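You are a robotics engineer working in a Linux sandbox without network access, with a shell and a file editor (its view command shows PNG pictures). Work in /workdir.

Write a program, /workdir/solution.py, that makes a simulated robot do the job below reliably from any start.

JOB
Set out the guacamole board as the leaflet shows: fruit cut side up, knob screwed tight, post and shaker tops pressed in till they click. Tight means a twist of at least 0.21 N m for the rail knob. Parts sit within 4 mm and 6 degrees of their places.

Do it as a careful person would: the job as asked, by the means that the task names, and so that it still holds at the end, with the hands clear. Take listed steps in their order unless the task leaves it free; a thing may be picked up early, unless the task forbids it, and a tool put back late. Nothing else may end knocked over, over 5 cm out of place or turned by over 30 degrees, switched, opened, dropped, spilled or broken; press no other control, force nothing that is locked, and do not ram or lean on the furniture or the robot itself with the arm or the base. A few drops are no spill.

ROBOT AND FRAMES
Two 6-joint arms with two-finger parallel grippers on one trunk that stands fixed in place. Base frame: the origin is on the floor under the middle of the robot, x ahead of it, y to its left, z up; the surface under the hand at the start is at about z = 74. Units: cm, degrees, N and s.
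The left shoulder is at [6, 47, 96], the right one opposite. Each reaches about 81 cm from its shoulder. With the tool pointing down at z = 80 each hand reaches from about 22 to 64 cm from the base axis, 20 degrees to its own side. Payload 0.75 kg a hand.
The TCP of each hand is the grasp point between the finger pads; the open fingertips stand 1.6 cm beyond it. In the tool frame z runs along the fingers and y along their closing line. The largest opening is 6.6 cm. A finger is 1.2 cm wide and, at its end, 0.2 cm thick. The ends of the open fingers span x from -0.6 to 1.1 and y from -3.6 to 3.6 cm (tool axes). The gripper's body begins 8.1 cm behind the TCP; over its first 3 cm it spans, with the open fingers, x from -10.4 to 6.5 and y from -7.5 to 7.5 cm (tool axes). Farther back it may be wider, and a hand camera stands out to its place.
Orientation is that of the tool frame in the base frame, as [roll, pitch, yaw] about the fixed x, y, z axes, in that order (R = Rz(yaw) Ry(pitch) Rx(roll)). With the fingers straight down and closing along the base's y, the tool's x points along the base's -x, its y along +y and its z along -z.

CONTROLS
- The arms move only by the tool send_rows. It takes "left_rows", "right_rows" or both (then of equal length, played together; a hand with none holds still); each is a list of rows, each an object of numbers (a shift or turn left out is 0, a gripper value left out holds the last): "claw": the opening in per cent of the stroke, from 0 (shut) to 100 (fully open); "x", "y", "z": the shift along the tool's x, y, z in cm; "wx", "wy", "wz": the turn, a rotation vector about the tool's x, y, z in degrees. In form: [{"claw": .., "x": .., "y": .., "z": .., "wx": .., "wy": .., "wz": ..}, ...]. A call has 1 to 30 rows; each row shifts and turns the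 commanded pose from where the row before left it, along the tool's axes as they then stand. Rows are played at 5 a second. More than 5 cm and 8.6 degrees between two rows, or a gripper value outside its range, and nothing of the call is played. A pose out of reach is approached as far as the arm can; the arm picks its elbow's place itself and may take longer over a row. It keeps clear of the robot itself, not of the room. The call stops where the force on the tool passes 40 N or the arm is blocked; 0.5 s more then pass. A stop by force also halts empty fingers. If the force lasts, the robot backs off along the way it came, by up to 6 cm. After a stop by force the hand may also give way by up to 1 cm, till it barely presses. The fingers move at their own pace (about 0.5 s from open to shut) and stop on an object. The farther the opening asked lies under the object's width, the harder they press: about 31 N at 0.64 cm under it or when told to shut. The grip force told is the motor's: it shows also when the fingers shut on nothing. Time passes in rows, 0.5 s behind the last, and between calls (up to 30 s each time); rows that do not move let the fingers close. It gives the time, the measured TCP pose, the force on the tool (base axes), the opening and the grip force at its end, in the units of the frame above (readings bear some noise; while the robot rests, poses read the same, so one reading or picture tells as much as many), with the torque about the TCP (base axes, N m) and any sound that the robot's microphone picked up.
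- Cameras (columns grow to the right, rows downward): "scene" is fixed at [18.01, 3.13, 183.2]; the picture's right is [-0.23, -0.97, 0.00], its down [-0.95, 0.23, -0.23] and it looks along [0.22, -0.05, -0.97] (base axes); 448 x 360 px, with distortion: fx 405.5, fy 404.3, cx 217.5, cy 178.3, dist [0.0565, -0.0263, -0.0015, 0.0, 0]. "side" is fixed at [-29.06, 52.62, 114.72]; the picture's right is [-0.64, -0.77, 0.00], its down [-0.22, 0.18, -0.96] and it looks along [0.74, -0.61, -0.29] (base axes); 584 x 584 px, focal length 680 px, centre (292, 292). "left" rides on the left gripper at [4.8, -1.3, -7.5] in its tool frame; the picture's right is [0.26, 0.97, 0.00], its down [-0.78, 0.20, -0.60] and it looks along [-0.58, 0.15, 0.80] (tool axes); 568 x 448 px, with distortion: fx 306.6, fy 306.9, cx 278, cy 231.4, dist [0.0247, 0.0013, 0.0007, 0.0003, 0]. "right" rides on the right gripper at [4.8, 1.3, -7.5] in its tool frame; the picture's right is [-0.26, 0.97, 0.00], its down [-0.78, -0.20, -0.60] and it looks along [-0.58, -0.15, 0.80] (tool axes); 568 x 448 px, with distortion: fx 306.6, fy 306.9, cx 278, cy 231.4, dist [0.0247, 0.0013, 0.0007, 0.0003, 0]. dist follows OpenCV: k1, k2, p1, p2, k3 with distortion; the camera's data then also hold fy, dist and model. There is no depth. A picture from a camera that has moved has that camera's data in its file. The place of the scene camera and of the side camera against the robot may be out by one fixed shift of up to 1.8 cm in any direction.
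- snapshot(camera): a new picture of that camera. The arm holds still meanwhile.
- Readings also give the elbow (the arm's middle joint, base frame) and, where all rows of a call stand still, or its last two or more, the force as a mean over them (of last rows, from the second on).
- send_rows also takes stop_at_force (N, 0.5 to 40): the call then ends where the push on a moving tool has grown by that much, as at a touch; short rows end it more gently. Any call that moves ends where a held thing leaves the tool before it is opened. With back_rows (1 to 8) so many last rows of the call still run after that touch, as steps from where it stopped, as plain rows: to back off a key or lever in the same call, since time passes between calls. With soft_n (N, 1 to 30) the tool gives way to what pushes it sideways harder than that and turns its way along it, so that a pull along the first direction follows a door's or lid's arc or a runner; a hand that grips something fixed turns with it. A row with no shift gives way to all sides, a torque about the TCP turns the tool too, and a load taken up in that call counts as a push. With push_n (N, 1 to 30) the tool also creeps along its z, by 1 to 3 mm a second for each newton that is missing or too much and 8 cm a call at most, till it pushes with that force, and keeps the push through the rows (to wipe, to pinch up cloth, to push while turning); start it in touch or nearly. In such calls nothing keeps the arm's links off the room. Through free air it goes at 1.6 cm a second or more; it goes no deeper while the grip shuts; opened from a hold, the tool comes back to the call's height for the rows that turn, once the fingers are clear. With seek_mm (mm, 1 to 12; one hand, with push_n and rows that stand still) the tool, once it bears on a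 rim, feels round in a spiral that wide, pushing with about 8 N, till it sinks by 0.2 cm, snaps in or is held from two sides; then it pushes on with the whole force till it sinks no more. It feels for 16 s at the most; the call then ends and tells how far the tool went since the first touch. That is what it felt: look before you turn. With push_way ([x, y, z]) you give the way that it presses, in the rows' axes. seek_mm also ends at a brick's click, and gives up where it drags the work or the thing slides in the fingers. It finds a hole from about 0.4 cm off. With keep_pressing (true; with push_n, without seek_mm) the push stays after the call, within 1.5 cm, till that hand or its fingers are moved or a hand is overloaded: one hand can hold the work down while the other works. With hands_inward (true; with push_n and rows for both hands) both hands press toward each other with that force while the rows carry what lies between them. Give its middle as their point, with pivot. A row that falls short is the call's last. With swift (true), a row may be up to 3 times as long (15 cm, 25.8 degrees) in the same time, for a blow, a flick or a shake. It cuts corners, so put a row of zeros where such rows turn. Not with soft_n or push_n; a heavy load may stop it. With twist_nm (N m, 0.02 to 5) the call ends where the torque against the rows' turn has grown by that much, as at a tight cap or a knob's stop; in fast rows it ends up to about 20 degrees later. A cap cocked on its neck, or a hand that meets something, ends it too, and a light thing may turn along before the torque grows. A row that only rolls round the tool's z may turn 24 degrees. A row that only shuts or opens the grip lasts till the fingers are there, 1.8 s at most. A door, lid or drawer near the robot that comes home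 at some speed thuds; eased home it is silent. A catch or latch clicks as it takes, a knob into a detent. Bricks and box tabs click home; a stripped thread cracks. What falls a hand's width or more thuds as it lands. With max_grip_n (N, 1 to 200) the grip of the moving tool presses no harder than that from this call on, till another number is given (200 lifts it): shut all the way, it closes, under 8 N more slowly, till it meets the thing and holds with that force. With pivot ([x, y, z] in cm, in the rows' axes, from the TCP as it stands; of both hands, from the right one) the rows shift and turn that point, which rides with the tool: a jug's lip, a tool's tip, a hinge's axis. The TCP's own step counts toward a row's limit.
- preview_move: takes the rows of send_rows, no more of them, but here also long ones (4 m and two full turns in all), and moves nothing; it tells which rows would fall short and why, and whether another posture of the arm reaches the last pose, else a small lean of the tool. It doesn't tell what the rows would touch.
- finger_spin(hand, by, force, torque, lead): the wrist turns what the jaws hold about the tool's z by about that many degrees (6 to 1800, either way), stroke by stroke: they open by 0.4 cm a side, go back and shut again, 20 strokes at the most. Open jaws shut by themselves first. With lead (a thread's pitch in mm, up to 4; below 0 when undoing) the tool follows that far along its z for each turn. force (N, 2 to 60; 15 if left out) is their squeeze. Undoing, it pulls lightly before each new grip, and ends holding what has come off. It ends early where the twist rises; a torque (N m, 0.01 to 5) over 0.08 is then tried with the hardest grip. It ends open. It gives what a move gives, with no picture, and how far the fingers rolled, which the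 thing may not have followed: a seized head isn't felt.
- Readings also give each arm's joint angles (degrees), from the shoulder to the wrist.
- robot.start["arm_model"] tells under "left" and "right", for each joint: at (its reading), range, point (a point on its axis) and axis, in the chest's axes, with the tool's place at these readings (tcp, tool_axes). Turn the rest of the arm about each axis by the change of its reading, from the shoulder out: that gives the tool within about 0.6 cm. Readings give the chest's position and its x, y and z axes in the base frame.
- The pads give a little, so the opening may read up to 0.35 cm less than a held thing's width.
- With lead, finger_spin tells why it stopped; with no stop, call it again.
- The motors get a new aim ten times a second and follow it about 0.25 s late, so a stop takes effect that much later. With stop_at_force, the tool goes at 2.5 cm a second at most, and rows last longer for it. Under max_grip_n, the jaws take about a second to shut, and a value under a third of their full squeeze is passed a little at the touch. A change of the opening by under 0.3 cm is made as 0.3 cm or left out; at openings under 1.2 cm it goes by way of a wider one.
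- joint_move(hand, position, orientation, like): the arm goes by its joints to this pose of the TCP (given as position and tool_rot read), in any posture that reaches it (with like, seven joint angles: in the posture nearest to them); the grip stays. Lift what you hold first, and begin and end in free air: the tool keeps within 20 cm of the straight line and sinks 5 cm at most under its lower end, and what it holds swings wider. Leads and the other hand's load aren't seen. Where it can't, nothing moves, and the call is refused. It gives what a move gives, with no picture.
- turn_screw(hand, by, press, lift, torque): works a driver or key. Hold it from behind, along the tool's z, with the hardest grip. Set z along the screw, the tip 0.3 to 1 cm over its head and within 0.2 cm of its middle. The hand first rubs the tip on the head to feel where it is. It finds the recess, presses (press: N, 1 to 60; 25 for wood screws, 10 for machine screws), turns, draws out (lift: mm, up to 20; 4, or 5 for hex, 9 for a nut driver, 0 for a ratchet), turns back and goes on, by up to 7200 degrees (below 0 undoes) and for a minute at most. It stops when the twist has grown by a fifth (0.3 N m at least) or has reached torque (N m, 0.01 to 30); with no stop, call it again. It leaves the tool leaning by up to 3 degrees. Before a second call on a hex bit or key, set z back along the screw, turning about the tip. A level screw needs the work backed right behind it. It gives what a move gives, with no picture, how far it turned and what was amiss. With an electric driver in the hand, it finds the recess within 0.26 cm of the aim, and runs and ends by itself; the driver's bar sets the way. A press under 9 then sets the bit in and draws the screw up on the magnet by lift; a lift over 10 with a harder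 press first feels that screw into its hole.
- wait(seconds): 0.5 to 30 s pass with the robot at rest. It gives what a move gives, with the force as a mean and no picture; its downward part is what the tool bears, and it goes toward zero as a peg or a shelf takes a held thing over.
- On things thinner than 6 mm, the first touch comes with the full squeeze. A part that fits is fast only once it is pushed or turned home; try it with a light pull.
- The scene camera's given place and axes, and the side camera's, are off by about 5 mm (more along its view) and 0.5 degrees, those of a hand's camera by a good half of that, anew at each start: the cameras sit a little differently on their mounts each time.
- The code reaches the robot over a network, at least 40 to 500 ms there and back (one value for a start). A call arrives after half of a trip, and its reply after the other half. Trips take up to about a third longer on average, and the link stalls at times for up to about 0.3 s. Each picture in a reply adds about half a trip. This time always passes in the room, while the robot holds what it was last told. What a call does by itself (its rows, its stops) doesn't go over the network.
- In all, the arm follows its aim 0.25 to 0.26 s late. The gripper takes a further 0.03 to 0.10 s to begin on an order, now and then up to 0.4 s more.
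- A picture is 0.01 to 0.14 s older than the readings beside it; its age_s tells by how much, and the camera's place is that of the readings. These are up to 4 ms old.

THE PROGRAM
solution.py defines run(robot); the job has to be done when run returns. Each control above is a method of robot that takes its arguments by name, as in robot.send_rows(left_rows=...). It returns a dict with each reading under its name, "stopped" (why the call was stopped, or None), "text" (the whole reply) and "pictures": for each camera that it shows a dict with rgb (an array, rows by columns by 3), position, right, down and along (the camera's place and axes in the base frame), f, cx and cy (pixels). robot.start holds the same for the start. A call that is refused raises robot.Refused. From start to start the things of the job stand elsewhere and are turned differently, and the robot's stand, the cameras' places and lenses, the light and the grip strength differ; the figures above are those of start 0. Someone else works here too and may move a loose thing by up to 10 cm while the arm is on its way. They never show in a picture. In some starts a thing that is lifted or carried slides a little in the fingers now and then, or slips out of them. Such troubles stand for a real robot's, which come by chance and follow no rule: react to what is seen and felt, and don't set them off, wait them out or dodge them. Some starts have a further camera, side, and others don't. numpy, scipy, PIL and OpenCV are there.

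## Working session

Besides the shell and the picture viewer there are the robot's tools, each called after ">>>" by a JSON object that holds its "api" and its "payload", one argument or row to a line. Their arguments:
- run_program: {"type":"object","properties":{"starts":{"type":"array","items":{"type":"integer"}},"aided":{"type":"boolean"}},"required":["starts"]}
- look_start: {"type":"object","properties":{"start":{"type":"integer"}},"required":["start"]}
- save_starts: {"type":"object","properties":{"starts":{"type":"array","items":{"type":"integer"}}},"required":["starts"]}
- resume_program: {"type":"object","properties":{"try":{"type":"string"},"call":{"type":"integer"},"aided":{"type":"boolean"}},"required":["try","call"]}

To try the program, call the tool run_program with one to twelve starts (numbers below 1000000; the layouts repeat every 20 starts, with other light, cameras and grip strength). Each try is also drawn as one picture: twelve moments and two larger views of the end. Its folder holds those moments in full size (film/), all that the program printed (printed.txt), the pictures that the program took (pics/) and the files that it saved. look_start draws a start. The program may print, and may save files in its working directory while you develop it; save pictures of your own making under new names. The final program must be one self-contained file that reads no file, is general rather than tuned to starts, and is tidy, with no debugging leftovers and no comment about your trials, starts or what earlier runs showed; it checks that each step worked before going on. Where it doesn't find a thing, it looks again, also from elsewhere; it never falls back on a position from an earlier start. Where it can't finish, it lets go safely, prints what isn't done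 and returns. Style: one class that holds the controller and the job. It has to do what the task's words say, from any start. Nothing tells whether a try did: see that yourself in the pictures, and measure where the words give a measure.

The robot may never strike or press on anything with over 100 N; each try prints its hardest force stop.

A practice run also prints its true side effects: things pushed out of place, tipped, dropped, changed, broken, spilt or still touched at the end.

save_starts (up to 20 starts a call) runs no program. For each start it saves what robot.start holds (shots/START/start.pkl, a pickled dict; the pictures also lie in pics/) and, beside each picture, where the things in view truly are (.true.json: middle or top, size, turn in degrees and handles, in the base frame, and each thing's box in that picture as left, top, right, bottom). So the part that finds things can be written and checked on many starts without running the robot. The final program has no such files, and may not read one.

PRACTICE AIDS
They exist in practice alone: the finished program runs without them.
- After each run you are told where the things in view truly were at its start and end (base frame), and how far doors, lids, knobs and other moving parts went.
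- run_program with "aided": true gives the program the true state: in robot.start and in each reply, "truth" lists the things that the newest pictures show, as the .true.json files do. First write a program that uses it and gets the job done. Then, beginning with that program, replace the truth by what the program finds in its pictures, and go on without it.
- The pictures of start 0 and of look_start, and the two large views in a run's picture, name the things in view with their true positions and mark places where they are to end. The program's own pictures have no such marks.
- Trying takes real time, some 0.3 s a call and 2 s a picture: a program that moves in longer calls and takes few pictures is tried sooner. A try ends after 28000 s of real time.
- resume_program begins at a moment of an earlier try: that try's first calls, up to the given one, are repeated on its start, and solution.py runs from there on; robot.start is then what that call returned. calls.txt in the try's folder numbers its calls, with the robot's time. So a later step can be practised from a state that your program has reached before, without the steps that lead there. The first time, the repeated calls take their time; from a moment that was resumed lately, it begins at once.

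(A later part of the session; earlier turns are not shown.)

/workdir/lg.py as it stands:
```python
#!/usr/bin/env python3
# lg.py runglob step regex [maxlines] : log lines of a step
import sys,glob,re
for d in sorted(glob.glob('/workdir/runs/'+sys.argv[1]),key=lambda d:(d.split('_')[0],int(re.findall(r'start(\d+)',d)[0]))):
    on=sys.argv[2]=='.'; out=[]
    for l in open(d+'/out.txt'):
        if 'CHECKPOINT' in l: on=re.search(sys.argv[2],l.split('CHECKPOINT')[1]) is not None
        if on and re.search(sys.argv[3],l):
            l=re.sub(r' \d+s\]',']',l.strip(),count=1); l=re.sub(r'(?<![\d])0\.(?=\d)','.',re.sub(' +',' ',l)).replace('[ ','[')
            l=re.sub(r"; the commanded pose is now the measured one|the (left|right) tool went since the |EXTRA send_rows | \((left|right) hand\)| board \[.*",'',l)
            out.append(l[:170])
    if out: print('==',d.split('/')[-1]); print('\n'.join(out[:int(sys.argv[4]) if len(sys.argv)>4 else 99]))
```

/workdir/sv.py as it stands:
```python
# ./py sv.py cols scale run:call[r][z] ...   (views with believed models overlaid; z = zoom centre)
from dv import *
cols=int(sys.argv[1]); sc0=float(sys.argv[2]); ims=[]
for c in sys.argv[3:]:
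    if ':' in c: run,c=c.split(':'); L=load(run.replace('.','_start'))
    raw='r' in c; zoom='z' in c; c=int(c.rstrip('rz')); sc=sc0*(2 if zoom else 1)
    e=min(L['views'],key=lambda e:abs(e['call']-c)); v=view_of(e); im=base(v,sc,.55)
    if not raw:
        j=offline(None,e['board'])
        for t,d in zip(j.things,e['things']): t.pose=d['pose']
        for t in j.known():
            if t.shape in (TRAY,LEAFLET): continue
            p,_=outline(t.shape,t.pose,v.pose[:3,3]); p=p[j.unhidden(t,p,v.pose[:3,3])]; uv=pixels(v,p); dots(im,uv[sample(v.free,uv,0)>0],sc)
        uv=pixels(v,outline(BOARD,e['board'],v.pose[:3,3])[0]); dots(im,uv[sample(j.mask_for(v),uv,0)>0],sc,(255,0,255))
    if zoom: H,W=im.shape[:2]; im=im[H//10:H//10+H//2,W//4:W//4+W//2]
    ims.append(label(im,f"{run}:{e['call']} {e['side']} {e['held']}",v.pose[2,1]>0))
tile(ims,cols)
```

>>> {"api": "run_program", "payload": {
  "starts": [0,1,2,5,7,10,20,21,22,25],
  "aided": true
}}

```text
start 0: the program ran to its end; ended at 573 s after 272 calls; force stops 0; side effects: none; picture: runs/017_start0/film.png
truly, at the start (base frame, cm): guacamole board middle [49.4, -8.3, 75.2], turned -92.0 degrees; cup rail middle [30.2, -8.5, 74.6], turned -90.0 degrees; onion cup middle [54.7, -35.2, 77.1], turned -90.0 degrees; tomato cup middle [45.8, 17.9, 77.1], turned -90.0 degrees; cilantro cup middle [38.2, 18.0, 77.1], turned -90.0 degrees; chili cup middle [57.0, -44.7, 77.1], turned -139.0 degrees; stone mortar middle [56.2, 31.0, 77.3], turned -145.0 degrees; stone pestle middle [47.2, -47.2, 78.0], turned -90.0 degrees; halved avocado middle [39.1, 27.9, 75.9], turned 90.0 degrees; halved lime middle [37.8, -33.3, 75.8], turned 3.0 degrees; halved avocado middle [31.7, 28.0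, 75.9], turned 90.0 degrees; halved lime middle [33.8, -44.6, 75.8], turned -90.0 degrees; salt pot middle [48.6, -33.4, 76.6], turned 65.0 degrees; pepper pot middle [49.3, -40.2, 76.6], turned 6.0 degrees; rail post middle [62.0, 14.9, 76.9], turned 73.0 degrees; rail knob middle [29.6, 19.8, 76.3], turned -124.0 degrees
truly, at the end (base frame, cm): guacamole board middle [49.4, -8.3, 75.2], turned -92.0 degrees; cup rail middle [57.2, -8.5, 79.3], turned 88.0 degrees; onion cup middle [54.7, -35.2, 77.1], turned -90.0 degrees; tomato cup middle [45.8, 17.9, 77.1], turned -90.0 degrees; cilantro cup middle [38.2, 18.0, 77.1], turned -90.0 degrees; chili cup middle [57.0, -44.7, 77.1], turned -139.0 degrees; stone mortar middle [56.2, 31.0, 77.3], turned -145.0 degrees; stone pestle middle [47.2, -47.2, 78.0], turned -90.0 degrees; halved avocado middle [39.1, 27.9, 75.9], turned 90.0 degrees; halved lime middle [37.8, -33.3, 75.8], turned 3.0 degrees; halved avocado middle [31.7, 28.0, 75.9], turned 90.0 degrees; halved lime middle [33.8, -44.6, 75.8], turned -90.0 degrees; salt pot middle [48.6, -33.4, 76.6], turned 65.0 degrees; pepper pot middle [49.3, -40.2, 76.6], turned 6.0 degrees; rail post middle [57.2, -8.6, 78.4], turned -3.0 degrees; rail knob middle [57.2, -8.6, 81.7], turned 177.0 degrees

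start 1: the program ran to its end; ended at 522 s after 261 calls; force stops 0; side effects: none; picture: runs/017_start1/film.png
truly, at the start (base frame, cm): guacamole board middle [42.9, -4.0, 75.2], turned -86.0 degrees; cup rail middle [24.6, -5.0, 74.6], turned -90.0 degrees; onion cup middle [49.7, -30.2, 77.1], turned -90.0 degrees; tomato cup middle [42.7, 23.5, 77.1], turned -96.0 degrees; cilantro cup middle [34.6, 25.4, 77.1], turned -91.0 degrees; chili cup middle [62.0, -31.3, 76.6], turned -15.0 degrees; stone mortar middle [47.5, 39.2, 77.4], turned 116.0 degrees; stone pestle middle [42.2, -42.2, 78.0], turned -90.0 degrees; halved avocado middle [35.6, 35.3, 75.9], turned 89.0 degrees; halved lime middle [28.8, -30.8, 75.8], turned -90.0 degrees; halved avocado middle [28.2, 35.5, 75.9], turned 89.0 degrees; halved lime middle [28.5, -43.7, 75.8], turned 78.0 degrees; salt pot middle [42.4, -29.4, 76.6], turned -90.0 degrees; pepper pot middle [42.4, -35.8, 76.6], turned -90.0 degrees; rail post middle [51.3, 28.3, 77.4], turned 131.0 degrees; rail knob middle [26.4, 24.4, 76.3], turned 114.0 degrees
truly, at the end (base frame, cm): guacamole board middle [42.9, -4.0, 75.2], turned -86.0 degrees; cup rail middle [50.7, -3.3, 79.3], turned 96.0 degrees; onion cup middle [49.7, -30.2, 77.1], turned -90.0 degrees; tomato cup middle [42.7, 23.5, 77.1], turned -96.0 degrees; cilantro cup middle [34.6, 25.4, 77.1], turned -91.0 degrees; chili cup middle [62.0, -31.3, 76.6], turned -15.0 degrees; stone mortar middle [47.5, 39.2, 77.4], turned 116.0 degrees; stone pestle middle [42.2, -42.2, 78.0], turned -90.0 degrees; halved avocado middle [35.6, 35.3, 75.9], turned 89.0 degrees; halved lime middle [28.8, -30.8, 75.8], turned -90.0 degrees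; halved avocado middle [28.2, 35.5, 75.9], turned 89.0 degrees; halved lime middle [28.5, -43.7, 75.8], turned 78.0 degrees; salt pot middle [42.4, -29.4, 76.6], turned -90.0 degrees; pepper pot middle [42.4, -35.8, 76.6], turned -90.0 degrees; rail post middle [50.7, -3.4, 78.4], turned 3.0 degrees; rail knob middle [50.7, -3.4, 81.7], turned -172.0 degrees

start 2: the program ran to its end; ended at 355 s after 166 calls; force stops 0; side effects: gt rail is still touched; picture: runs/017_start2/film.png
truly, at the start (base frame, cm): guacamole board middle [54.5, -4.1, 75.2], turned -89.0 degrees; cup rail middle [35.4, -5.2, 74.6], turned -99.0 degrees; onion cup middle [58.9, -30.4, 77.1], turned -92.0 degrees; tomato cup middle [52.4, 23.0, 77.1], turned -70.0 degrees; cilantro cup middle [45.1, 23.8, 77.1], turned -86.0 degrees; chili cup middle [73.2, -31.6, 76.6], turned 10.0 degrees; stone mortar middle [63.5, 38.7, 77.3], turned 92.0 degrees; stone pestle middle [51.1, -42.2, 78.0], turned -92.0 degrees; halved avocado middle [45.1, 33.8, 75.9], turned 94.0 degrees; halved lime middle [38.0, -30.4, 75.8], turned -92.0 degrees; halved avocado middle [37.8, 33.2, 75.9], turned 94.0 degrees; halved lime middle [34.8, -40.8, 75.9], turned 160.0 degrees; salt pot middle [51.7, -34.5, 76.6], turned -137.0 degrees; pepper pot middle [44.3, -36.8, 76.6], turned 132.0 degrees; rail post middle [60.4, 22.2, 77.4], turned 32.0 degrees; rail knob middle [35.7, 20.4, 76.3], turned -117.0 degrees
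truly, at the end (base frame, cm): guacamole board middle [54.6, -4.0, 75.2], turned -89.0 degrees; cup rail middle [36.5, -5.3, 79.8], turned -96.0 degrees; onion cup middle [58.9, -30.4, 77.1], turned -92.0 degrees; tomato cup middle [52.4, 23.0, 77.1], turned -70.0 degrees; cilantro cup middle [45.1, 23.8, 77.1], turned -86.0 degrees; chili cup middle [73.2, -31.6, 76.6], turned 10.0 degrees; stone mortar middle [63.5, 38.7, 77.3], turned 92.0 degrees; stone pestle middle [51.1, -42.2, 78.0], turned -92.0 degrees; halved avocado middle [45.1, 33.8, 75.9], turned 94.0 degrees; halved lime middle [38.0, -30.4, 75.8], turned -92.0 degrees; halved avocado middle [37.8, 33.2, 75.9], turned 94.0 degrees; halved lime middle [34.8, -40.8, 75.9], turned 160.0 degrees; salt pot middle [51.7, -34.5, 76.6], turned -137.0 degrees; pepper pot middle [44.3, -36.8, 76.6], turned 132.0 degrees; rail post middle [59.6, -3.1, 77.5], turned -11.0 degrees; rail knob middle [35.7, 20.4, 76.3], turned -117.0 degrees
CRASH t, 0, .3)
    ~~~~~~~~~~~~^^^^^^^^^^^^^^^^^^^^
  File "solution.py", line 1303, in line_up
    self.travel(arm, above)
    ~~~~~~~~~~~^^^^^^^^^^^^
  File "solution.py", line 1264, in travel
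    raise InterruptedError('the arm was stopped on its way')
InterruptedError: the arm was stopped on its way

start 5: the program ran to its end; ended at 519 s after 230 calls; force stops 0; side effects: none; picture: runs/017_start5/film.png
truly, at the start (base frame, cm): guacamole board middle [49.1, -9.0, 75.2], turned -95.0 degrees; cup rail middle [29.7, -12.2, 74.6], turned -92.0 degrees; onion cup middle [55.4, -32.5, 77.1], turned 44.0 degrees; tomato cup middle [46.4, 19.4, 77.1], turned -93.0 degrees; cilantro cup middle [38.8, 19.9, 77.1], turned -93.0 degrees; chili cup middle [68.3, -44.8, 76.6], turned -9.0 degrees; stone mortar middle [53.9, 30.8, 77.4], turned -111.0 degrees; stone pestle middle [47.2, -47.2, 78.0], turned -90.0 degrees; halved avocado middle [40.2, 29.7, 75.9], turned 87.0 degrees; halved lime middle [32.4, -34.3, 75.8], turned 149.0 degrees; halved avocado middle [32.8, 30.2, 75.9], turned 87.0 degrees; halved lime middle [35.3, -46.6, 75.8], turned 164.0 degrees; salt pot middle [47.4, -34.4, 76.6], turned -90.0 degrees; pepper pot middle [47.4, -40.8, 76.6], turned -90.0 degrees; rail post middle [55.9, 19.1, 77.4], turned 94.0 degrees; rail knob middle [31.3, 18.7, 76.3], turned -27.0 degrees
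truly, at the end (base frame, cm): guacamole board middle [49.1, -9.0, 75.2], turned -95.0 degrees; cup rail middle [56.9, -9.6, 79.3], turned 83.0 degrees; onion cup middle [55.4, -32.5, 77.1], turned 44.0 degrees; tomato cup middle [46.4, 19.4, 77.1], turned -93.0 degrees; cilantro cup middle [38.8, 19.9, 77.1], turned -93.0 degrees; chili cup middle [68.3, -44.8, 76.6], turned -9.0 degrees; stone mortar middle [53.9, 30.8, 77.4], turned -111.0 degrees; stone pestle middle [47.2, -47.2, 78.0], turned -90.0 degrees; halved avocado middle [40.2, 29.7, 75.9], turned 87.0 degrees; halved lime middle [32.4, -34.3, 75.8], turned 149.0 degrees; halved avocado middle [32.8, 30.2, 75.9], turned 87.0 degrees; halved lime middle [35.3, -46.6, 75.8], turned 164.0 degrees; salt pot middle [47.4, -34.4, 76.6], turned -90.0 degrees; pepper pot middle [47.4, -40.8, 76.6], turned -90.0 degrees; rail post middle [56.9, -9.6, 78.4], turned -7.0 degrees; rail knob middle [56.9, -9.6, 81.7], turned -90.0 degrees

start 7: the program ran to its end; ended at 463 s after 248 calls; force stops 0; side effects: none; picture: runs/017_start7/film.png
truly, at the start (base frame, cm): guacamole board middle [52.9, -2.2, 75.2], turned -90.0 degrees; cup rail middle [34.4, -5.1, 74.6], turned -89.0 degrees; onion cup middle [67.4, -31.5, 76.6], turned -171.0 degrees; tomato cup middle [51.1, 25.2, 77.1], turned -87.0 degrees; cilantro cup middle [44.0, 24.2, 77.1], turned -30.0 degrees; chili cup middle [57.8, -32.8, 77.1], turned 173.0 degrees; stone mortar middle [57.6, 38.3, 77.4], turned -80.0 degrees; stone pestle middle [52.2, -42.2, 78.0], turned -90.0 degrees; halved avocado middle [43.9, 34.8, 75.9], turned 93.0 degrees; halved lime middle [38.8, -30.8, 75.8], turned -90.0 degrees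; halved avocado middle [36.5, 34.5, 75.9], turned 93.0 degrees; halved lime middle [38.2, -42.2, 75.8], turned 108.0 degrees; salt pot middle [51.3, -27.1, 76.6], turned 47.0 degrees; pepper pot middle [58.5, -41.2, 76.6], turned -7.0 degrees; rail post middle [67.7, 21.2, 76.9], turned 129.0 degrees; rail knob middle [35.4, 21.6, 76.3], turned -119.0 degrees
truly, at the end (base frame, cm): guacamole board middle [52.9, -2.3, 75.2], turned -90.0 degrees; cup rail middle [60.7, -2.3, 79.3], turned -89.0 degrees; onion cup middle [67.4, -31.5, 76.6], turned -171.0 degrees; tomato cup middle [51.1, 25.2, 77.1], turned -87.0 degrees; cilantro cup middle [44.0, 24.2, 77.1], turned -30.0 degrees; chili cup middle [57.8, -32.8, 77.1], turned 173.0 degrees; stone mortar middle [57.6, 38.3, 77.4], turned -80.0 degrees; stone pestle middle [52.2, -42.2, 78.0], turned -90.0 degrees; halved avocado middle [43.9, 34.8, 75.9], turned 93.0 degrees; halved lime middle [38.8, -30.8, 75.8], turned -90.0 degrees; halved avocado middle [36.5, 34.5, 75.9], turned 93.0 degrees; halved lime middle [38.2, -42.2, 75.8], turned 108.0 degrees; salt pot middle [51.3, -27.1, 76.6], turned 47.0 degrees; pepper pot middle [58.5, -41.2, 76.6], turned -7.0 degrees; rail post middle [60.7, -2.3, 78.4], turned 89.0 degrees; rail knob middle [60.7, -2.3, 81.7], turned 106.0 degrees

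start 10: the program ran to its end; ended at 318 s after 178 calls; force stops 0; side effects: none; picture: runs/017_start10/film.png
truly, at the start (base frame, cm): guacamole board middle [48.1, -11.9, 75.2], turned -85.0 degrees; cup rail middle [29.2, -14.8, 74.6], turned -88.0 degrees; onion cup middle [61.9, -40.4, 76.6], turned 53.0 degrees; tomato cup middle [47.6, 15.5, 77.1], turned -94.0 degrees; cilantro cup middle [40.0, 16.1, 77.1], turned -94.0 degrees; chili cup middle [70.7, -45.6, 76.6], turned -142.0 degrees; stone mortar middle [52.5, 24.8, 77.4], turned -94.0 degrees; stone pestle middle [47.2, -52.2, 78.0], turned -90.0 degrees; halved avocado middle [41.6, 26.0, 75.9], turned 86.0 degrees; halved lime middle [33.4, -43.2, 75.8], turned -179.0 degrees; halved avocado middle [32.9, 26.1, 75.9], turned -9.0 degrees; halved lime middle [33.8, -49.6, 75.8], turned -90.0 degrees; salt pot middle [48.2, -40.1, 76.6], turned -36.0 degrees; pepper pot middle [52.2, -46.6, 76.6], turned 66.0 degrees; rail post middle [56.3, 12.9, 77.4], turned 8.0 degrees; rail knob middle [34.5, 14.9, 76.3], turned 179.0 degrees
truly, at the end (base frame, cm): guacamole board middle [48.1, -11.9, 75.2], turned -85.0 degrees; cup rail middle [30.5, -30.6, 74.6], turned -92.0 degrees; onion cup middle [61.9, -40.4, 76.6], turned 53.0 degrees; tomato cup middle [47.6, 15.5, 77.1], turned -94.0 degrees; cilantro cup middle [40.0, 16.1, 77.1], turned -94.0 degrees; chili cup middle [70.7, -45.6, 76.6], turned -142.0 degrees; stone mortar middle [52.5, 24.8, 77.4], turned -94.0 degrees; stone pestle middle [49.4, -57.6, 78.0], turned -74.0 degrees; halved avocado middle [41.6, 26.0, 75.9], turned 86.0 degrees; halved lime middle [33.3, -50.7, 75.8], turned -169.0 degrees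; halved avocado middle [32.9, 26.1, 75.9], turned -9.0 degrees; halved lime middle [35.2, -56.9, 75.8], turned -80.0 degrees; salt pot middle [47.2, -45.3, 76.6], turned -23.0 degrees; pepper pot middle [52.7, -50.7, 76.6], turned 81.0 degrees; rail post middle [55.9, -11.3, 78.2], turned -85.0 degrees; rail knob middle [34.5, 14.9, 76.3], turned 179.0 degrees

start 20: the program ran to its end; ended at 558 s after 256 calls; force stops 0; side effects: none; picture: runs/017_start20/film.png
truly, at the start (base frame, cm): guacamole board middle [49.4, -8.3, 75.2], turned -92.0 degrees; cup rail middle [30.2, -8.5, 74.6], turned -90.0 degrees; onion cup middle [54.7, -35.2, 77.1], turned -90.0 degrees; tomato cup middle [45.8, 17.9, 77.1], turned -90.0 degrees; cilantro cup middle [38.2, 18.0, 77.1], turned -90.0 degrees; chili cup middle [57.0, -44.7, 77.1], turned -139.0 degrees; stone mortar middle [56.2, 31.0, 77.3], turned -145.0 degrees; stone pestle middle [47.2, -47.2, 78.0], turned -90.0 degrees; halved avocado middle [39.1, 27.9, 75.9], turned 90.0 degrees; halved lime middle [37.8, -33.3, 75.8], turned 3.0 degrees; halved avocado middle [31.7, 28.0, 75.9], turned 90.0 degrees; halved lime middle [33.8, -44.6, 75.8], turned -90.0 degrees; salt pot middle [48.6, -33.4, 76.6], turned 65.0 degrees; pepper pot middle [49.3, -40.2, 76.6], turned 6.0 degrees; rail post middle [62.0, 14.9, 76.9], turned 73.0 degrees; rail knob middle [29.6, 19.8, 76.3], turned -124.0 degrees
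truly, at the end (base frame, cm): guacamole board middle [49.4, -8.3, 75.2], turned -92.0 degrees; cup rail middle [30.2, -8.5, 74.6], turned -90.0 degrees; onion cup middle [54.7, -35.2, 77.1], turned -90.0 degrees; tomato cup middle [45.7, 17.9, 77.1], turned -90.0 degrees; cilantro cup middle [38.1, 18.0, 77.1], turned -90.0 degrees; chili cup middle [57.0, -44.7, 77.1], turned -139.0 degrees; stone mortar middle [45.2, -8.2, 78.2], turned 146.0 degrees; stone pestle middle [43.8, -46.3, 76.2], turned -105.0 degrees; halved avocado middle [39.0, 27.9, 75.9], turned 90.0 degrees; halved lime middle [37.8, -33.3, 75.8], turned 4.0 degrees; halved avocado middle [31.6, 28.0, 75.9], turned 90.0 degrees; halved lime middle [33.8, -44.6, 75.8], turned -90.0 degrees; salt pot middle [46.8, -18.2, 77.4], turned 117.0 degrees; pepper pot middle [46.6, -23.2, 77.4], turned 50.0 degrees; rail post middle [62.0, 14.9, 76.9], turned 73.0 degrees; rail knob middle [29.5, 19.7, 76.3], turned -124.0 degrees

start 21: the program ran to its end; ended at 754 s after 373 calls; force stops 0; side effects: none; picture: runs/017_start21/film.png
truly, at the start (base frame, cm): guacamole board middle [42.9, -4.0, 75.2], turned -86.0 degrees; cup rail middle [24.6, -5.0, 74.6], turned -90.0 degrees; onion cup middle [49.7, -30.2, 77.1], turned -90.0 degrees; tomato cup middle [42.7, 23.5, 77.1], turned -96.0 degrees; cilantro cup middle [34.6, 25.4, 77.1], turned -91.0 degrees; chili cup middle [62.0, -31.3, 76.6], turned -15.0 degrees; stone mortar middle [47.5, 39.2, 77.4], turned 116.0 degrees; stone pestle middle [42.2, -42.2, 78.0], turned -90.0 degrees; halved avocado middle [35.6, 35.3, 75.9], turned 89.0 degrees; halved lime middle [28.8, -30.8, 75.8], turned -90.0 degrees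; halved avocado middle [28.2, 35.5, 75.9], turned 89.0 degrees; halved lime middle [28.5, -43.7, 75.8], turned 78.0 degrees; salt pot middle [42.4, -29.4, 76.6], turned -90.0 degrees; pepper pot middle [42.4, -35.8, 76.6], turned -90.0 degrees; rail post middle [51.3, 28.3, 77.4], turned 131.0 degrees; rail knob middle [26.4, 24.4, 76.3], turned 114.0 degrees
truly, at the end (base frame, cm): guacamole board middle [43.0, -4.0, 75.2], turned -86.0 degrees; cup rail middle [24.6, -5.0, 74.6], turned -90.0 degrees; onion cup middle [49.7, -30.2, 77.1], turned -90.0 degrees; tomato cup middle [42.7, 23.5, 77.1], turned -96.0 degrees; cilantro cup middle [34.7, 28.4, 77.1], turned -85.0 degrees; chili cup middle [62.0, -31.3, 76.6], turned -15.0 degrees; stone mortar middle [38.8, -4.3, 78.2], turned 32.0 degrees; stone pestle middle [45.1, -10.3, 78.8], turned 25.0 degrees; halved avocado middle [35.6, 35.4, 75.9], turned 89.0 degrees; halved lime middle [28.8, -30.8, 75.8], turned -90.0 degrees; halved avocado middle [28.2, 35.5, 75.9], turned 89.0 degrees; halved lime middle [28.5, -43.7, 75.8], turned 78.0 degrees; salt pot middle [41.5, -14.1, 77.4], turned -45.0 degrees; pepper pot middle [41.9, -19.1, 77.4], turned -37.0 degrees; rail post middle [52.2, 24.4, 76.1], turned -160.0 degrees; rail knob middle [26.5, 24.4, 76.3], turned 114.0 degrees

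start 22: the program ran to its end; ended at 1301 s after 633 calls; force stops 0; side effects: none; picture: runs/017_start22/film.png
truly, at the start (base frame, cm): guacamole board middle [54.5, -4.1, 75.2], turned -89.0 degrees; cup rail middle [35.4, -5.2, 74.6], turned -99.0 degrees; onion cup middle [58.9, -30.4, 77.1], turned -92.0 degrees; tomato cup middle [52.4, 23.0, 77.1], turned -70.0 degrees; cilantro cup middle [45.1, 23.8, 77.1], turned -86.0 degrees; chili cup middle [73.2, -31.6, 76.6], turned 10.0 degrees; stone mortar middle [63.5, 38.7, 77.3], turned 92.0 degrees; stone pestle middle [51.1, -42.2, 78.0], turned -92.0 degrees; halved avocado middle [45.1, 33.8, 75.9], turned 94.0 degrees; halved lime middle [38.0, -30.4, 75.8], turned -92.0 degrees; halved avocado middle [37.8, 33.2, 75.9], turned 94.0 degrees; halved lime middle [34.8, -40.8, 75.9], turned 160.0 degrees; salt pot middle [51.7, -34.5, 76.6], turned -137.0 degrees; pepper pot middle [44.3, -36.8, 76.6], turned 132.0 degrees; rail post middle [60.4, 22.2, 77.4], turned 32.0 degrees; rail knob middle [35.7, 20.4, 76.3], turned -117.0 degrees
truly, at the end (base frame, cm): guacamole board middle [54.6, -4.1, 75.2], turned -89.0 degrees; cup rail middle [35.4, -5.2, 74.6], turned -99.0 degrees; onion cup middle [59.1, -30.5, 77.1], turned -88.0 degrees; tomato cup middle [52.4, 23.0, 77.1], turned -70.0 degrees; cilantro cup middle [45.1, 23.8, 77.1], turned -86.0 degrees; chili cup middle [73.2, -31.6, 76.6], turned 10.0 degrees; stone mortar middle [50.4, -4.2, 78.2], turned 30.0 degrees; stone pestle middle [56.3, -10.4, 78.8], turned 43.0 degrees; halved avocado middle [45.1, 33.8, 75.9], turned 94.0 degrees; halved lime middle [38.3, -29.9, 75.8], turned -93.0 degrees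; halved avocado middle [37.8, 33.2, 75.9], turned 94.0 degrees; halved lime middle [35.0, -40.2, 75.9], turned 160.0 degrees; salt pot middle [52.6, -14.1, 77.4], turned -88.0 degrees; pepper pot middle [52.7, -19.1, 77.4], turned 178.0 degrees; rail post middle [60.4, 22.2, 77.4], turned 33.0 degrees; rail knob middle [35.7, 20.4, 76.3], turned -117.0 degrees

start 25: the program ran to its end; ended at 795 s after 381 calls; force stops 0; side effects: none; picture: runs/017_start25/film.png
truly, at the start (base frame, cm): guacamole board middle [49.1, -9.0, 75.2], turned -95.0 degrees; cup rail middle [29.7, -12.2, 74.6], turned -92.0 degrees; onion cup middle [55.4, -32.5, 77.1], turned 44.0 degrees; tomato cup middle [46.4, 19.4, 77.1], turned -93.0 degrees; cilantro cup middle [38.8, 19.9, 77.1], turned -93.0 degrees; chili cup middle [68.3, -44.8, 76.6], turned -9.0 degrees; stone mortar middle [53.9, 30.8, 77.4], turned -111.0 degrees; stone pestle middle [47.2, -47.2, 78.0], turned -90.0 degrees; halved avocado middle [40.2, 29.7, 75.9], turned 87.0 degrees; halved lime middle [32.4, -34.3, 75.8], turned 149.0 degrees; halved avocado middle [32.8, 30.2, 75.9], turned 87.0 degrees; halved lime middle [35.3, -46.6, 75.8], turned 164.0 degrees; salt pot middle [47.4, -34.4, 76.6], turned -90.0 degrees; pepper pot middle [47.4, -40.8, 76.6], turned -90.0 degrees; rail post middle [55.9, 19.1, 77.4], turned 94.0 degrees; rail knob middle [31.3, 18.7, 76.3], turned -27.0 degrees
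truly, at the end (base frame, cm): guacamole board middle [49.1, -9.1, 75.2], turned -95.0 degrees; cup rail middle [29.7, -12.2, 74.6], turned -92.0 degrees; onion cup middle [55.4, -32.5, 77.1], turned 44.0 degrees; tomato cup middle [46.4, 19.4, 77.1], turned -93.0 degrees; cilantro cup middle [38.8, 19.9, 77.1], turned -93.0 degrees; chili cup middle [68.3, -44.8, 76.6], turned -9.0 degrees; stone mortar middle [44.9, -8.7, 78.2], turned 147.0 degrees; stone pestle middle [45.0, -44.6, 76.2], turned -168.0 degrees; halved avocado middle [39.8, 26.8, 75.9], turned 89.0 degrees; halved lime middle [32.4, -34.3, 75.8], turned 149.0 degrees; halved avocado middle [32.8, 30.2, 75.9], turned 87.0 degrees; halved lime middle [35.3, -46.6, 75.8], turned 164.0 degrees; salt pot middle [46.2, -18.8, 77.4], turned -70.0 degrees; pepper pot middle [45.7, -23.9, 77.4], turned -79.0 degrees; rail post middle [56.3, 16.0, 75.7], turned -88.0 degrees; rail knob middle [31.3, 18.7, 76.3], turned -27.0 degrees
```

```bash
cd /workdir && sed -i 's/EXTRA send_rows | /EXTRA send_rows |array|it sank and bears again, or is |stopped in | /' lg.py && ./lg.py '017_start0' screw 'STROKE|knob|turned|tight|EXTRA|RAIL|TRUTH' 60
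```

```text
== 017_start0
[113] STROKE right 100 lean 35.00
[116] knob .64 [7.81 -.24 4.4 ]
[116] TRUTH rail knob [7.81 -.04 6.15] foot 4.25 yaw -59.00 tilt 0
[118] turned 99.66 [.19 -.07 .76 .1 -.17 -0. ] 2.89 [.06, .0, .07] [-3.2, -4.5, -2.1]
[122] turned 99.84 [-.16 .04 -.05 -.03 .36 -0. ] 2.92 [.04, -.03, .06] [-2.3, -4.3, 1.7]
[125] knob .67 [7.81 -.28 4.37]
[125] TRUTH rail knob [7.81 -.04 6.05] foot 4.25 yaw 103.00 tilt 0
[127] turned 99.87 [-.24 .02 .01 -.11 .38 -0. ] 2.96 [.05, -.06, .04] [-2.5, -3.5, 2.0]
[131] turned 100.00 [-.09 -.01 .19 .04 .23 -0. ] 2.89 [.06, -.06, .05] [-2.9, -4.5, 1.5]
[134] knob .65 [7.82 -.3 4.29]
[134] TRUTH rail knob [7.81 -.04 5.95] foot 4.15 yaw 262.00 tilt 0
[136] turned 100.04 [-.03 .01 .23 -.04 .23 -0. ] 2.92 [.04, -.04, .08] [-2.5, -3.3, 1.6]
[140] turned 99.99 [-.12 .04 .24 -.13 .26 -0. ] 2.96 [.06, -.05, .09] [-1.5, -3.1, 2.7]
[143] knob .69 [7.8 -.28 4.23]
[143] TRUTH rail knob [7.81 -.04 5.95] foot 4.05 yaw 65.00 tilt 0
[145] turned 99.94 [-.03 -.02 .22 -.04 .24 0. ] 2.89 [.0, .0, .07] [-2.9, -4.3, 2.8]
[149] turned 99.99 [-.09 .01 .17 -.09 .35 0. ] 2.92 [.03, .02, .06] [-2.0, -3.7, 2.3]
[152] knob .64 [7.82 -.28 4.14]
[152] TRUTH rail knob [7.81 -.04 5.85] foot 3.95 yaw 226.00 tilt 0
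[154] turned 100.12 [-.14 .02 .27 -.21 .19 0. ] 2.96 [-.01, -.02, .09] [-2.9, -3.6, 2.9]
[158] turned 100.00 [-.02 .02 .42 -.02 -.06 -0. ] 2.92 [.04, .01, .07] [-2.2, -3.2, 1.1]
[161] knob .69 [7.82 -.3 4.09]
[161] TRUTH rail knob [7.81 -.04 5.75] foot 3.95 yaw 24.00 tilt 0
[163] turned 99.79 [-.09 -0. .29 -.2 -.01 0. ] 2.89 [.02, -.01, .03] [-2.9, -4.0, .6]
[167] turned 100.14 [-.07 .01 .3 -.21 .19 -0. ] 2.96 [.0, -.06, .05] [-2.3, -4.1, .6]
[170] knob .68 [7.82 -.3 4.03]
[170] TRUTH rail knob [7.81 -.04 5.75] foot 3.85 yaw 189.00 tilt 0
[172] turned 100.16 [-.08 .01 .17 .12 .2 -0. ] 2.92 [-.04, .01, .03] [-3.5, -3.8, 3.1]
[176] turned 99.84 [-.13 0. .19 -.23 .2 -0. ] 2.89 [.02, .02, .03] [-3.0, -3.8, 2.9]
[179] knob .65 [7.83 -.3 3.98]
[179] TRUTH rail knob [7.81 -.04 5.65] foot 3.75 yaw -11.00 tilt 0
[181] turned 99.99 [-.09 .01 .14 -.11 .27 -0. ] 2.92 [-.06, .0, .03] [-2.3, -3.7, 3.3]
[185] turned 100.14 [-.12 -.03 .28 .11 .11 0. ] 2.92 [-.02, .0, .08] [-3.6, -3.9, 2.5]
[188] knob .64 [7.8 -.29 3.9 ]
[188] TRUTH rail knob [7.81 -.04 5.55] foot 3.75 yaw 150.00 tilt 0
[190] turned 100.22 [-.14 .05 .15 -.45 .46 0. ] 2.89 [-.01, -.05, .02] [-2.7, -3.8, 2.6]
[194] turned 100.18 [-.14 -0. .09 -.07 .36 0. ] 2.92 [-.08, .02, .06] [-3.8, -4.6, 3.1]
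[197] knob .65 [7.84 -.31 3.84]
[197] TRUTH rail knob [7.81 -.04 5.55] foot 3.65 yaw -49.00 tilt 0
[199] turned 100.19 [-.08 -.02 .2 -.09 .27 0. ] 2.92 [-.1, -.05, .06] [-2.2, -4.1, 3.0]
[203] turned 100.00 [-.04 .02 .23 -.14 .09 0. ] 2.89 [.04, -.06, .07] [-1.9, -3.1, 1.6]
[206] knob .66 [7.83 -.27 3.76]
[206] TRUTH rail knob [7.81 -.04 5.45] foot 3.55 yaw 111.00 tilt 0
[208] turned 99.93 [-.06 .01 .25 -.39 .06 -0. ] 2.89 [-.02, -.01, .06] [-3.3, -4.2, 1.6]
[212] turned 100.23 [-.09 .03 .33 .18 -.31 -0. ] 2.89 [-.03, -.08, .1] [-2.8, -4.9, .7]
[215] knob .62 [7.8 -.25 3.69]
[215] TRUTH rail knob [7.81 -.04 5.35] foot 3.55 yaw -69.00 tilt 0
[217] {'row 4': 'the torque grew by the amount asked'} ([-.03, -.08, -.02], [-1.8, -2.3, -.1])
[218] turned 17.72 [.07 -.06 .07 -.13 .3 -0. ] 2.89 [-.03, -.1, -.02] [-1.4, -1.2, -1.8]
[222] {'row 4': 'the torque grew by the amount asked'} ([-.01, -.08, -.02], [-3.7, -2.3, .5])
[223] turned 17.55 [.05 .01 .1 -.33 .39 -0. ] 2.89 [.01, -.16, .01] [-1.3, -1.3, -.2]
[226] knob .64 [7.78 -.23 3.66]
[226] TRUTH rail knob [7.81 -.04 5.35] foot 3.55 yaw -73.00 tilt 0
[228] turned 100.06 [-.03 .02 .23 -.05 .17 -0. ] 2.92 [-.01, -.05, .14] [-2.1, -4.1, 1.6]
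[232] {'row 5': 'the torque grew by the amount asked'} ([-.03, -.1, -.1], [-3.2, -2.2, .2])
[233] turned 20.67 [.02 -0. .07 -.45 .16 0. ] 2.92 [.02, -.1, -.06] [-1.1, -1.1, -.4]
[236] knob .62 [7.8 -.24 3.67]
[236] TRUTH rail knob [7.81 -.04 5.35] foot 3.55 yaw -75.00 tilt 0
[238] {'row 14': 'the torque grew by the amount asked'} ([-.07, -.01, -.15], [1.3, 1.2, 3.7])
[239] turned 87.85 [-.28 -.07 .27 -.31 .13 0. ] 2.96 [.07, -.06, .03] [-1.3, -2.1, -.4]
```

```bash
cd /workdir && ./lg.py '017_start[0-9]' screw 'STROKE|tight|heard|RAIL' 60; ./lg.py '017_start[0-9]' 'post|rail|knob' 'LEG|entered|seen \[|EXTRA|pressed|SET|TROUBLE|DONE' 60
```

```text
== 017_start0
[113] STROKE right 100 lean 35.00
[257] tight 42.79 [-.11 -.13 .1 -.22 .72 0. ] 2.89 [.01, -.01, .45] [7.5, 3.6, .0]
[263] tight 2.39 [.07 -.1 .05 .02 .69 0. ] 2.81 [.13, -.15, .03] [.4, -.2, -3.3]
[272] RAIL [-.06 -.01 .12 -0. -0. -179.84]
== 017_start1
[95] STROKE right 120 lean 35.00
[100] {'heard': 'pop'} ([-.09, .06, .01], [1.5, -.9, 3.8])
[102] {'heard': 'snap'} ([-.02, .0, .0], [2.3, 2.9, .9])
[105] {'heard': 'pop'} ([-.01, -.11, .04], [-2.1, -4.3, .9])
[106] {'heard': 'snap'} ([-.05, .01, .0], [1.7, 1.7, -.2])
[109] {'heard': 'pop'} ([-.05, .01, .02], [1.3, 2.2, 3.1])
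[246] tight 5.57 [.01 .1 .01 -.01 .72 -0. ] 2.82 [.15, -.15, -.04] [-.3, -.4, -1.9]
[252] tight 5.69 [.09 -.03 -.08 .06 .79 -0. ] 2.82 [.12, -.01, .01] [1.1, 1.2, -.8]
[261] RAIL [0. -0. .1 -0. -0. -178.86]
== 017_start5
[107] STROKE right 100 lean 30.00
[112] {'heard': 'pop'} ([-.01, .01, .04], [-3.5, -2.6, .3])
[113] {'heard': 'snap'} ([.02, -.02, -.03], [-3.4, -2.5, -.8])
[116] {'heard': 'pop'} ([.04, -.03, .06], [-2.6, -3.2, 2.5])
[117] {'heard': 'snap'} ([.03, .02, .0], [-1.5, -1.3, -.2])
[120] {'heard': 'pop'} ([-.05, .14, .06], [1.0, .5, 5.3])
[216] tight 42.94 [-.04 -.08 .15 -.04 .25 -0. ] 2.91 [-.02, .06, .3] [4.7, 1.2, -1.3]
[221] tight 43.20 [0. -.07 .1 -.04 .37 0. ] 2.91 [-.01, .05, .33] [3.9, 1.2, -.5]
[230] RAIL [-.03 -.02 .11 0. 0. 177.53]
== 017_start7
[94] STROKE right 80 lean 50.00
[233] tight 36.65 [-.04 .08 .26 .62 .47 -0. ] 2.82 [.02, -.03, -.01] [.1, -.3, .0]
[239] tight 8.20 [.08 -.16 -.02 .39 .77 -0. ] 2.85 [.1, -.1, -.04] [-.4, .3, -.7]
[248] RAIL [-.04 .01 .09 0. 0. 1.54]
== 017_start0
[36] LEG post left False lean 25.00 [.56 .38]
[49] SET post False True [-.06 .09 .2 0. -0. -.39]
[49] LEG post right True lean 25.00 [.33 1.23]
[65] entered [-.16 -.01 .62 .59 .31 -.46]
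[67] seen [-.16 .03 .21 .57 .97 -.18]
[68] {'heard': 'snap'} ([-.04, -.04, -.03], [-1.7, -.2, 21.2])
[68] pressed 24 [-1.7, -.2, 21.2] [-.01 .19 -.21 -.02 .16 0. ]
[72] SET post True True [-.15 .03 .2 0. -0. -.69]
[72] DONE post True
[73] LEG rail right True lean 25.00 [.96 1.07]
[85] entered [-.08 -.02 .8 -.17 -.6 -.17]
[86] {'first touch': [.02, -.16, .13], 'heard': 'pop'} ([.15, -.01, -.04], [3.7, 8.3, 5.0])
[88] seen [-.07 -.14 .23 1.02 -.66 1.71]
[91] SET rail True True [-.06 -.01 .11 -0. -0. 1.37]
[91] DONE rail True
[92] LEG knob right True lean 35.00 [1.72 .94]
[106] entered [-.12 -.12 .26 -1.47 1.72 .92]
[107] {'first touch': [.11, .01, -.17]} ([.13, .17, -.03], [-5.9, -.8, 9.4])
[109] seen [-.1 -.03 .24 -1.35 2.21 -1.97]
[112] SET knob True True [-.19 -.06 .24 -.74 1.56 -2.11]
== 017_start1
[36] LEG post left True lean 35.00 [1.13 2.28]
[48] entered [.07 .03 1.1 -.09 -1.12 .1 ]
[49] {'first touch': [.06, -.17, -.87], 'row 2': 'held from two sides'} ([.1, .11, .0], [-2.9, 2.2, 6.0])
[51] seen [.01 .13 .2 -.16 -.44 -.03]
[52] {'heard': 'snap'} ([-.19, -.03, .1], [3.2, -4.5, 16.7])
[52] pressed 24 [3.2, -4.5, 16.7] [-.04 .37 -.34 -.53 -.43 .17]
[56] SET post True True [-.02 .1 .11 -0. 0. -.15]
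[56] DONE post True
[57] LEG rail right True lean 20.00 [.87 .79]
[71] entered [-.02 -.03 .69 -.53 -1.6 .92]
[73] seen [-0. -0. .23 -.42 -1.63 1.1 ]
[76] SET rail True True [0. .02 -.01 -0. -0. 1.84]
[76] DONE rail True
[77] LEG knob left True lean 30.00 [1.12 .94]
[89] {'heard': 'pop'} ([-.06, .13, .02], [-.6, .7, 3.3])
[89] entered [-.12 .05 .13 .78 .28 -.08]
[91] seen [-.21 .15 .12 .34 .4 -.1 ]
[92] {'heard': 'snap'} ([.04, .05, .02], [.7, -.4, .7])
[94] SET knob True True [-.17 .07 .13 0. 0. -.36]
== 017_start2
[36] LEG post left False lean 15.00 [.31 .39]
[51] SET post False True [.06 .15 .12 -0. -0. .06]
[51] LEG post right True lean 40.00 [4.9 7.79]
[63] entered [.24 .01 1.06 .31 -.56 .58]
[64] {'first touch': [-.36, -.24, -.2]} ([.12, -.05, -.02], [1.8, 2.9, 8.0])
[66] seen [.45 -.04 1.13 1.41 -5.36 16.63]
[78] entered [-.14 0. .33 .46 -.29 .07]
[80] seen [-.08 .01 .15 .35 -.51 .04]
[81] {'heard': 'snap'} ([.06, -.15, .03], [5.7, 4.6, 20.5])
[81] pressed 24 [5.7, 4.6, 20.5] [-.03 -.65 1.92 -.42 -1.59 .37]
[85] SET post True True [-.11 -0. .12 -0. 0. .07]
[85] DONE post True
[86] LEG rail right True lean 55.00 [2.79 4.4 ]
[102] entered [-.17 .46 1.67 1.53 .41 .21]
[103] {'first touch': [-.38, -.42, -1.19], 'row 2': 'held from two sides'} ([-.02, .05, -.01], [-3.6, -2.5, 3.6])
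[105] seen [-.83 .02 1.13 .87 -1.02 .58]
[106] {'heard': 'pop'} ([.0, -.03, .0], [3.7, 2.9, -2.4])
[114] {'right hand out of reach, approached as far as the arm can': 'row 2 (row 2: joint 2 at its end (1 is at the shoulder); short by .3 cm and 3.0 degrees)', 'heard': '
[119] {'right hand out of reach, approached as far as the arm can': 'row 4 (row 4: joint 2 at its end (1 is at the shoulder); short by .6 cm and .0 degrees)'} ([-.1, .06,
[120] entered [.13 .25 2.99 3.1 5.37 -.27]
[121] {'right hand out of reach, approached as far as the arm can': 'row 2 (row 2: joint 2 at its end (1 is at the shoulder); short by .0 cm and .0 degrees)'} ([-.01, .09
[123] seen [.24 .28 2.98 3.46 -5.49 -.39]
[124] {'right hand out of reach, approached as far as the arm can': 'row 2 (row 2: joint 2 at its end (1 is at the shoulder); short by .4 cm and .0 degrees)'} ([-.04, .03
[140] entered [.18 .53 2.77 -.06 -1.64 .97]
[141] {'right hand out of reach, approached as far as the arm can': 'row 2 (row 2: joint 2 at its end (1 is at the shoulder); short by .0 cm and .0 degrees)', 'first touc
[143] seen [-.55 .58 2.78 -.27 2.91 1.83]
[159] entered [.19 .43 2.71 .77 4.39 2.56]
[160] {'first touch': [-.02, .0, -.04]} ([-.1, -.03, -.02], [2.2, 1.7, 8.3])
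[162] seen [.38 .47 2.74 .24 7.25 1.93]
[163] TROUBLE the rail did not go in
[165] {'right hand out of reach, approached as far as the arm can': "row 13 (row 13: the arm would meet the robot's body; short by 2.3 cm and .0 degrees)"} ([.0, .02, -.0
== 017_start5
[36] LEG post left False lean 15.00 [.25 .32]
[50] SET post False True [.04 -.29 .24 0. -0. -.79]
[50] LEG post right True lean 20.00 [.22 1.16]
[64] entered [-.03 .05 1.05 0. -.26 .3 ]
[65] {'first touch': [-.06, -.04, -.78], 'row 2': 'held from two sides'} ([.03, .0, .05], [-3.2, -1.4, 3.3])
[67] seen [-.14 .01 .25 .09 .89 .56]
[68] {'heard': 'snap'} ([.15, -.12, .07], [-1.0, -.3, 19.2])
[68] pressed 24 [-1.0, -.3, 19.2] [-.04 .31 -.31 .11 .02 .05]
[72] SET post True True [-.11 .02 .16 -0. -0. .32]
[72] DONE post True
[73] LEG rail right True lean 20.00 [.81 1. ]
[83] entered [-.03 -.05 .5 -.36 -.23 .07]
[85] seen [-.08 -.03 .02 -.48 -.13 .2 ]
[88] SET rail True True [-.06 -.02 -.05 -0. -0. .16]
[88] DONE rail True
[89] LEG knob right True lean 35.00 [1.59 .97]
[101] entered [-.17 -.08 .11 -1.42 1.64 -.3 ]
[102] {'heard': 'pop'} ([-.06, .16, .02], [-2.3, -2.0, 3.3])
[103] seen [-.2 -.1 .15 -.38 .68 -.28]
[104] {'heard': 'snap'} ([.06, -.02, -.01], [1.4, -.7, -.6])
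[106] SET knob True True [-.21 -.09 .21 0. -0. -.33]
== 017_start7
[36] LEG post left True lean 50.00 [5.98 8.78]
[47] entered [-.12 .09 .34 .72 -.15 .11]
[49] seen [-.07 .06 .16 .64 -.05 .13]
[50] {'heard': 'snap'} ([-.16, -.17, .02], [-3.1, 3.3, 22.8])
[50] pressed 24 [-3.1, 3.3, 22.8] [.07 .03 -.08 -.2 .5 .12]
[54] SET post True True [-.19 .17 .21 0. -0. -.4 ]
[54] DONE post True
[55] LEG rail right True lean 30.00 [3.1 4.28]
[66] entered [-.11 -.06 .64 -1. -.81 -.15]
[68] seen [-.01 -.03 .14 -.38 -1.68 -.69]
[71] SET rail True True [-.05 0. -.03 0. 0. -.33]
[71] DONE rail True
[72] LEG knob left True lean 50.00 [1.89 2.47]
[87] entered [.01 .03 .59 .74 .55 .36]
[88] {'first touch': [-.22, .14, -.59], 'heard': 'pop'} ([-.13, -.15, -.21], [7.1, -5.6, 6.4])
[90] seen [-.15 .14 .07 2.65 2.33 .4 ]
[93] SET knob True True [-.04 .06 .2 -0. -0. -.53]
```

```bash
cd /workdir && ./lg.py '017_start10' 'rail' '.' 32; grep -h closed runs/017_*/out.txt | awk '{print $5}' | sort -n | uniq -c | awk '{printf "%s ",$2}'; ./py sv.py 3 .9 017.2:93 96 98 105 017.10:78 80
```

```text
== 017_start10
[73] CHECKPOINT rail
[73] TRUTH cup rail [-19.09 -1.16 -1.75] foot -2.35 yaw -3.00 tilt 0
[73] believed [-18.97 -1.27 -2.23] -2.39 .00
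[73] plan rail 6.09 2
[73] LEG rail right True lean 15.00 [.49 .61]
[73] travel right [29.53 -14.53 80.76] clear 81.72 rows 0 8 1 leeway 16.24
[75] innov [-.09 -.04 -.04 .01 .01 .02]
[75] view right True q .88 seen .59 sup 405.97 False
[75] refind rail [.2 .18 .52 .38] [.98 2.08 -.12 0. 0. -.18]
[75] TROUBLE the rail stands otherwise than planned
[76] travel right [23.84 -12.67 83.2 ] clear 78.22 rows 0 3 0 leeway 11.90
[78] innov [.05 -.02 -.07 .05 -.06 .05]
[78] view right True q .89 seen .70 sup 486.71 False
[78] travel right [31.46 -5.83 83.2 ] clear 79.37 rows 0 14 0 leeway 12.88
[80] innov [-.06 .05 -.02 .02 -.04 -.06]
[80] view right True q .82 seen .10 sup 65.44 False
[80] refind rail [.59 .54 .59 .54] [-.03 .03 .08 0. 0. .03]
[80] TRUTH cup rail [-18.17 -5.35 -1.75] foot -2.35 yaw -3.00 tilt 0
[80] believed [-17.87 .77 -2.27] -2.57 .00
[80] plan rail 6.36 2
[80] LEG rail right True lean 15.00 [.75 .62]
[80] travel right [30.5 -12.42 80.72] clear 79.65 rows 0 37 0 leeway 20.25
[83] view right False q .00 seen .00 sup .00 False
[83] refind rail [.52 .47 .52 .47] [.02 -.04 -.08 0. 0. -.23]
[83] pick miss [-0. -.01 -4.52 .08 -.04 -.06]
[85] view right False q .32 seen .00 sup .97 False
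[85] refind rail [.53 .49 .53 .49] [.02 -.07 .07 0. 0. .03]
[85] pick miss [.02 -.07 -.13 -.05 -.01 -.12]
[86] closed 1.67 33.20 [.05 -.14 .06 -.2 -.01 -.2 ]
[87] TROUBLE the fingers missed the rail
[88] travel right [36.88 -14.62 83.27] clear 79.37 rows 1 3 0 leeway 27.64
[90] innov [-.01 -.02 -.01 .07 .04 -.03]
23.50 23.80 23.90 24.00 30.80 31.10 31.20 31.40 32.20 32.30 32.50 32.60 32.70 32.80 32.90 33.00 33.10 33.20 33.30 33.40 33.50 33.60 
```

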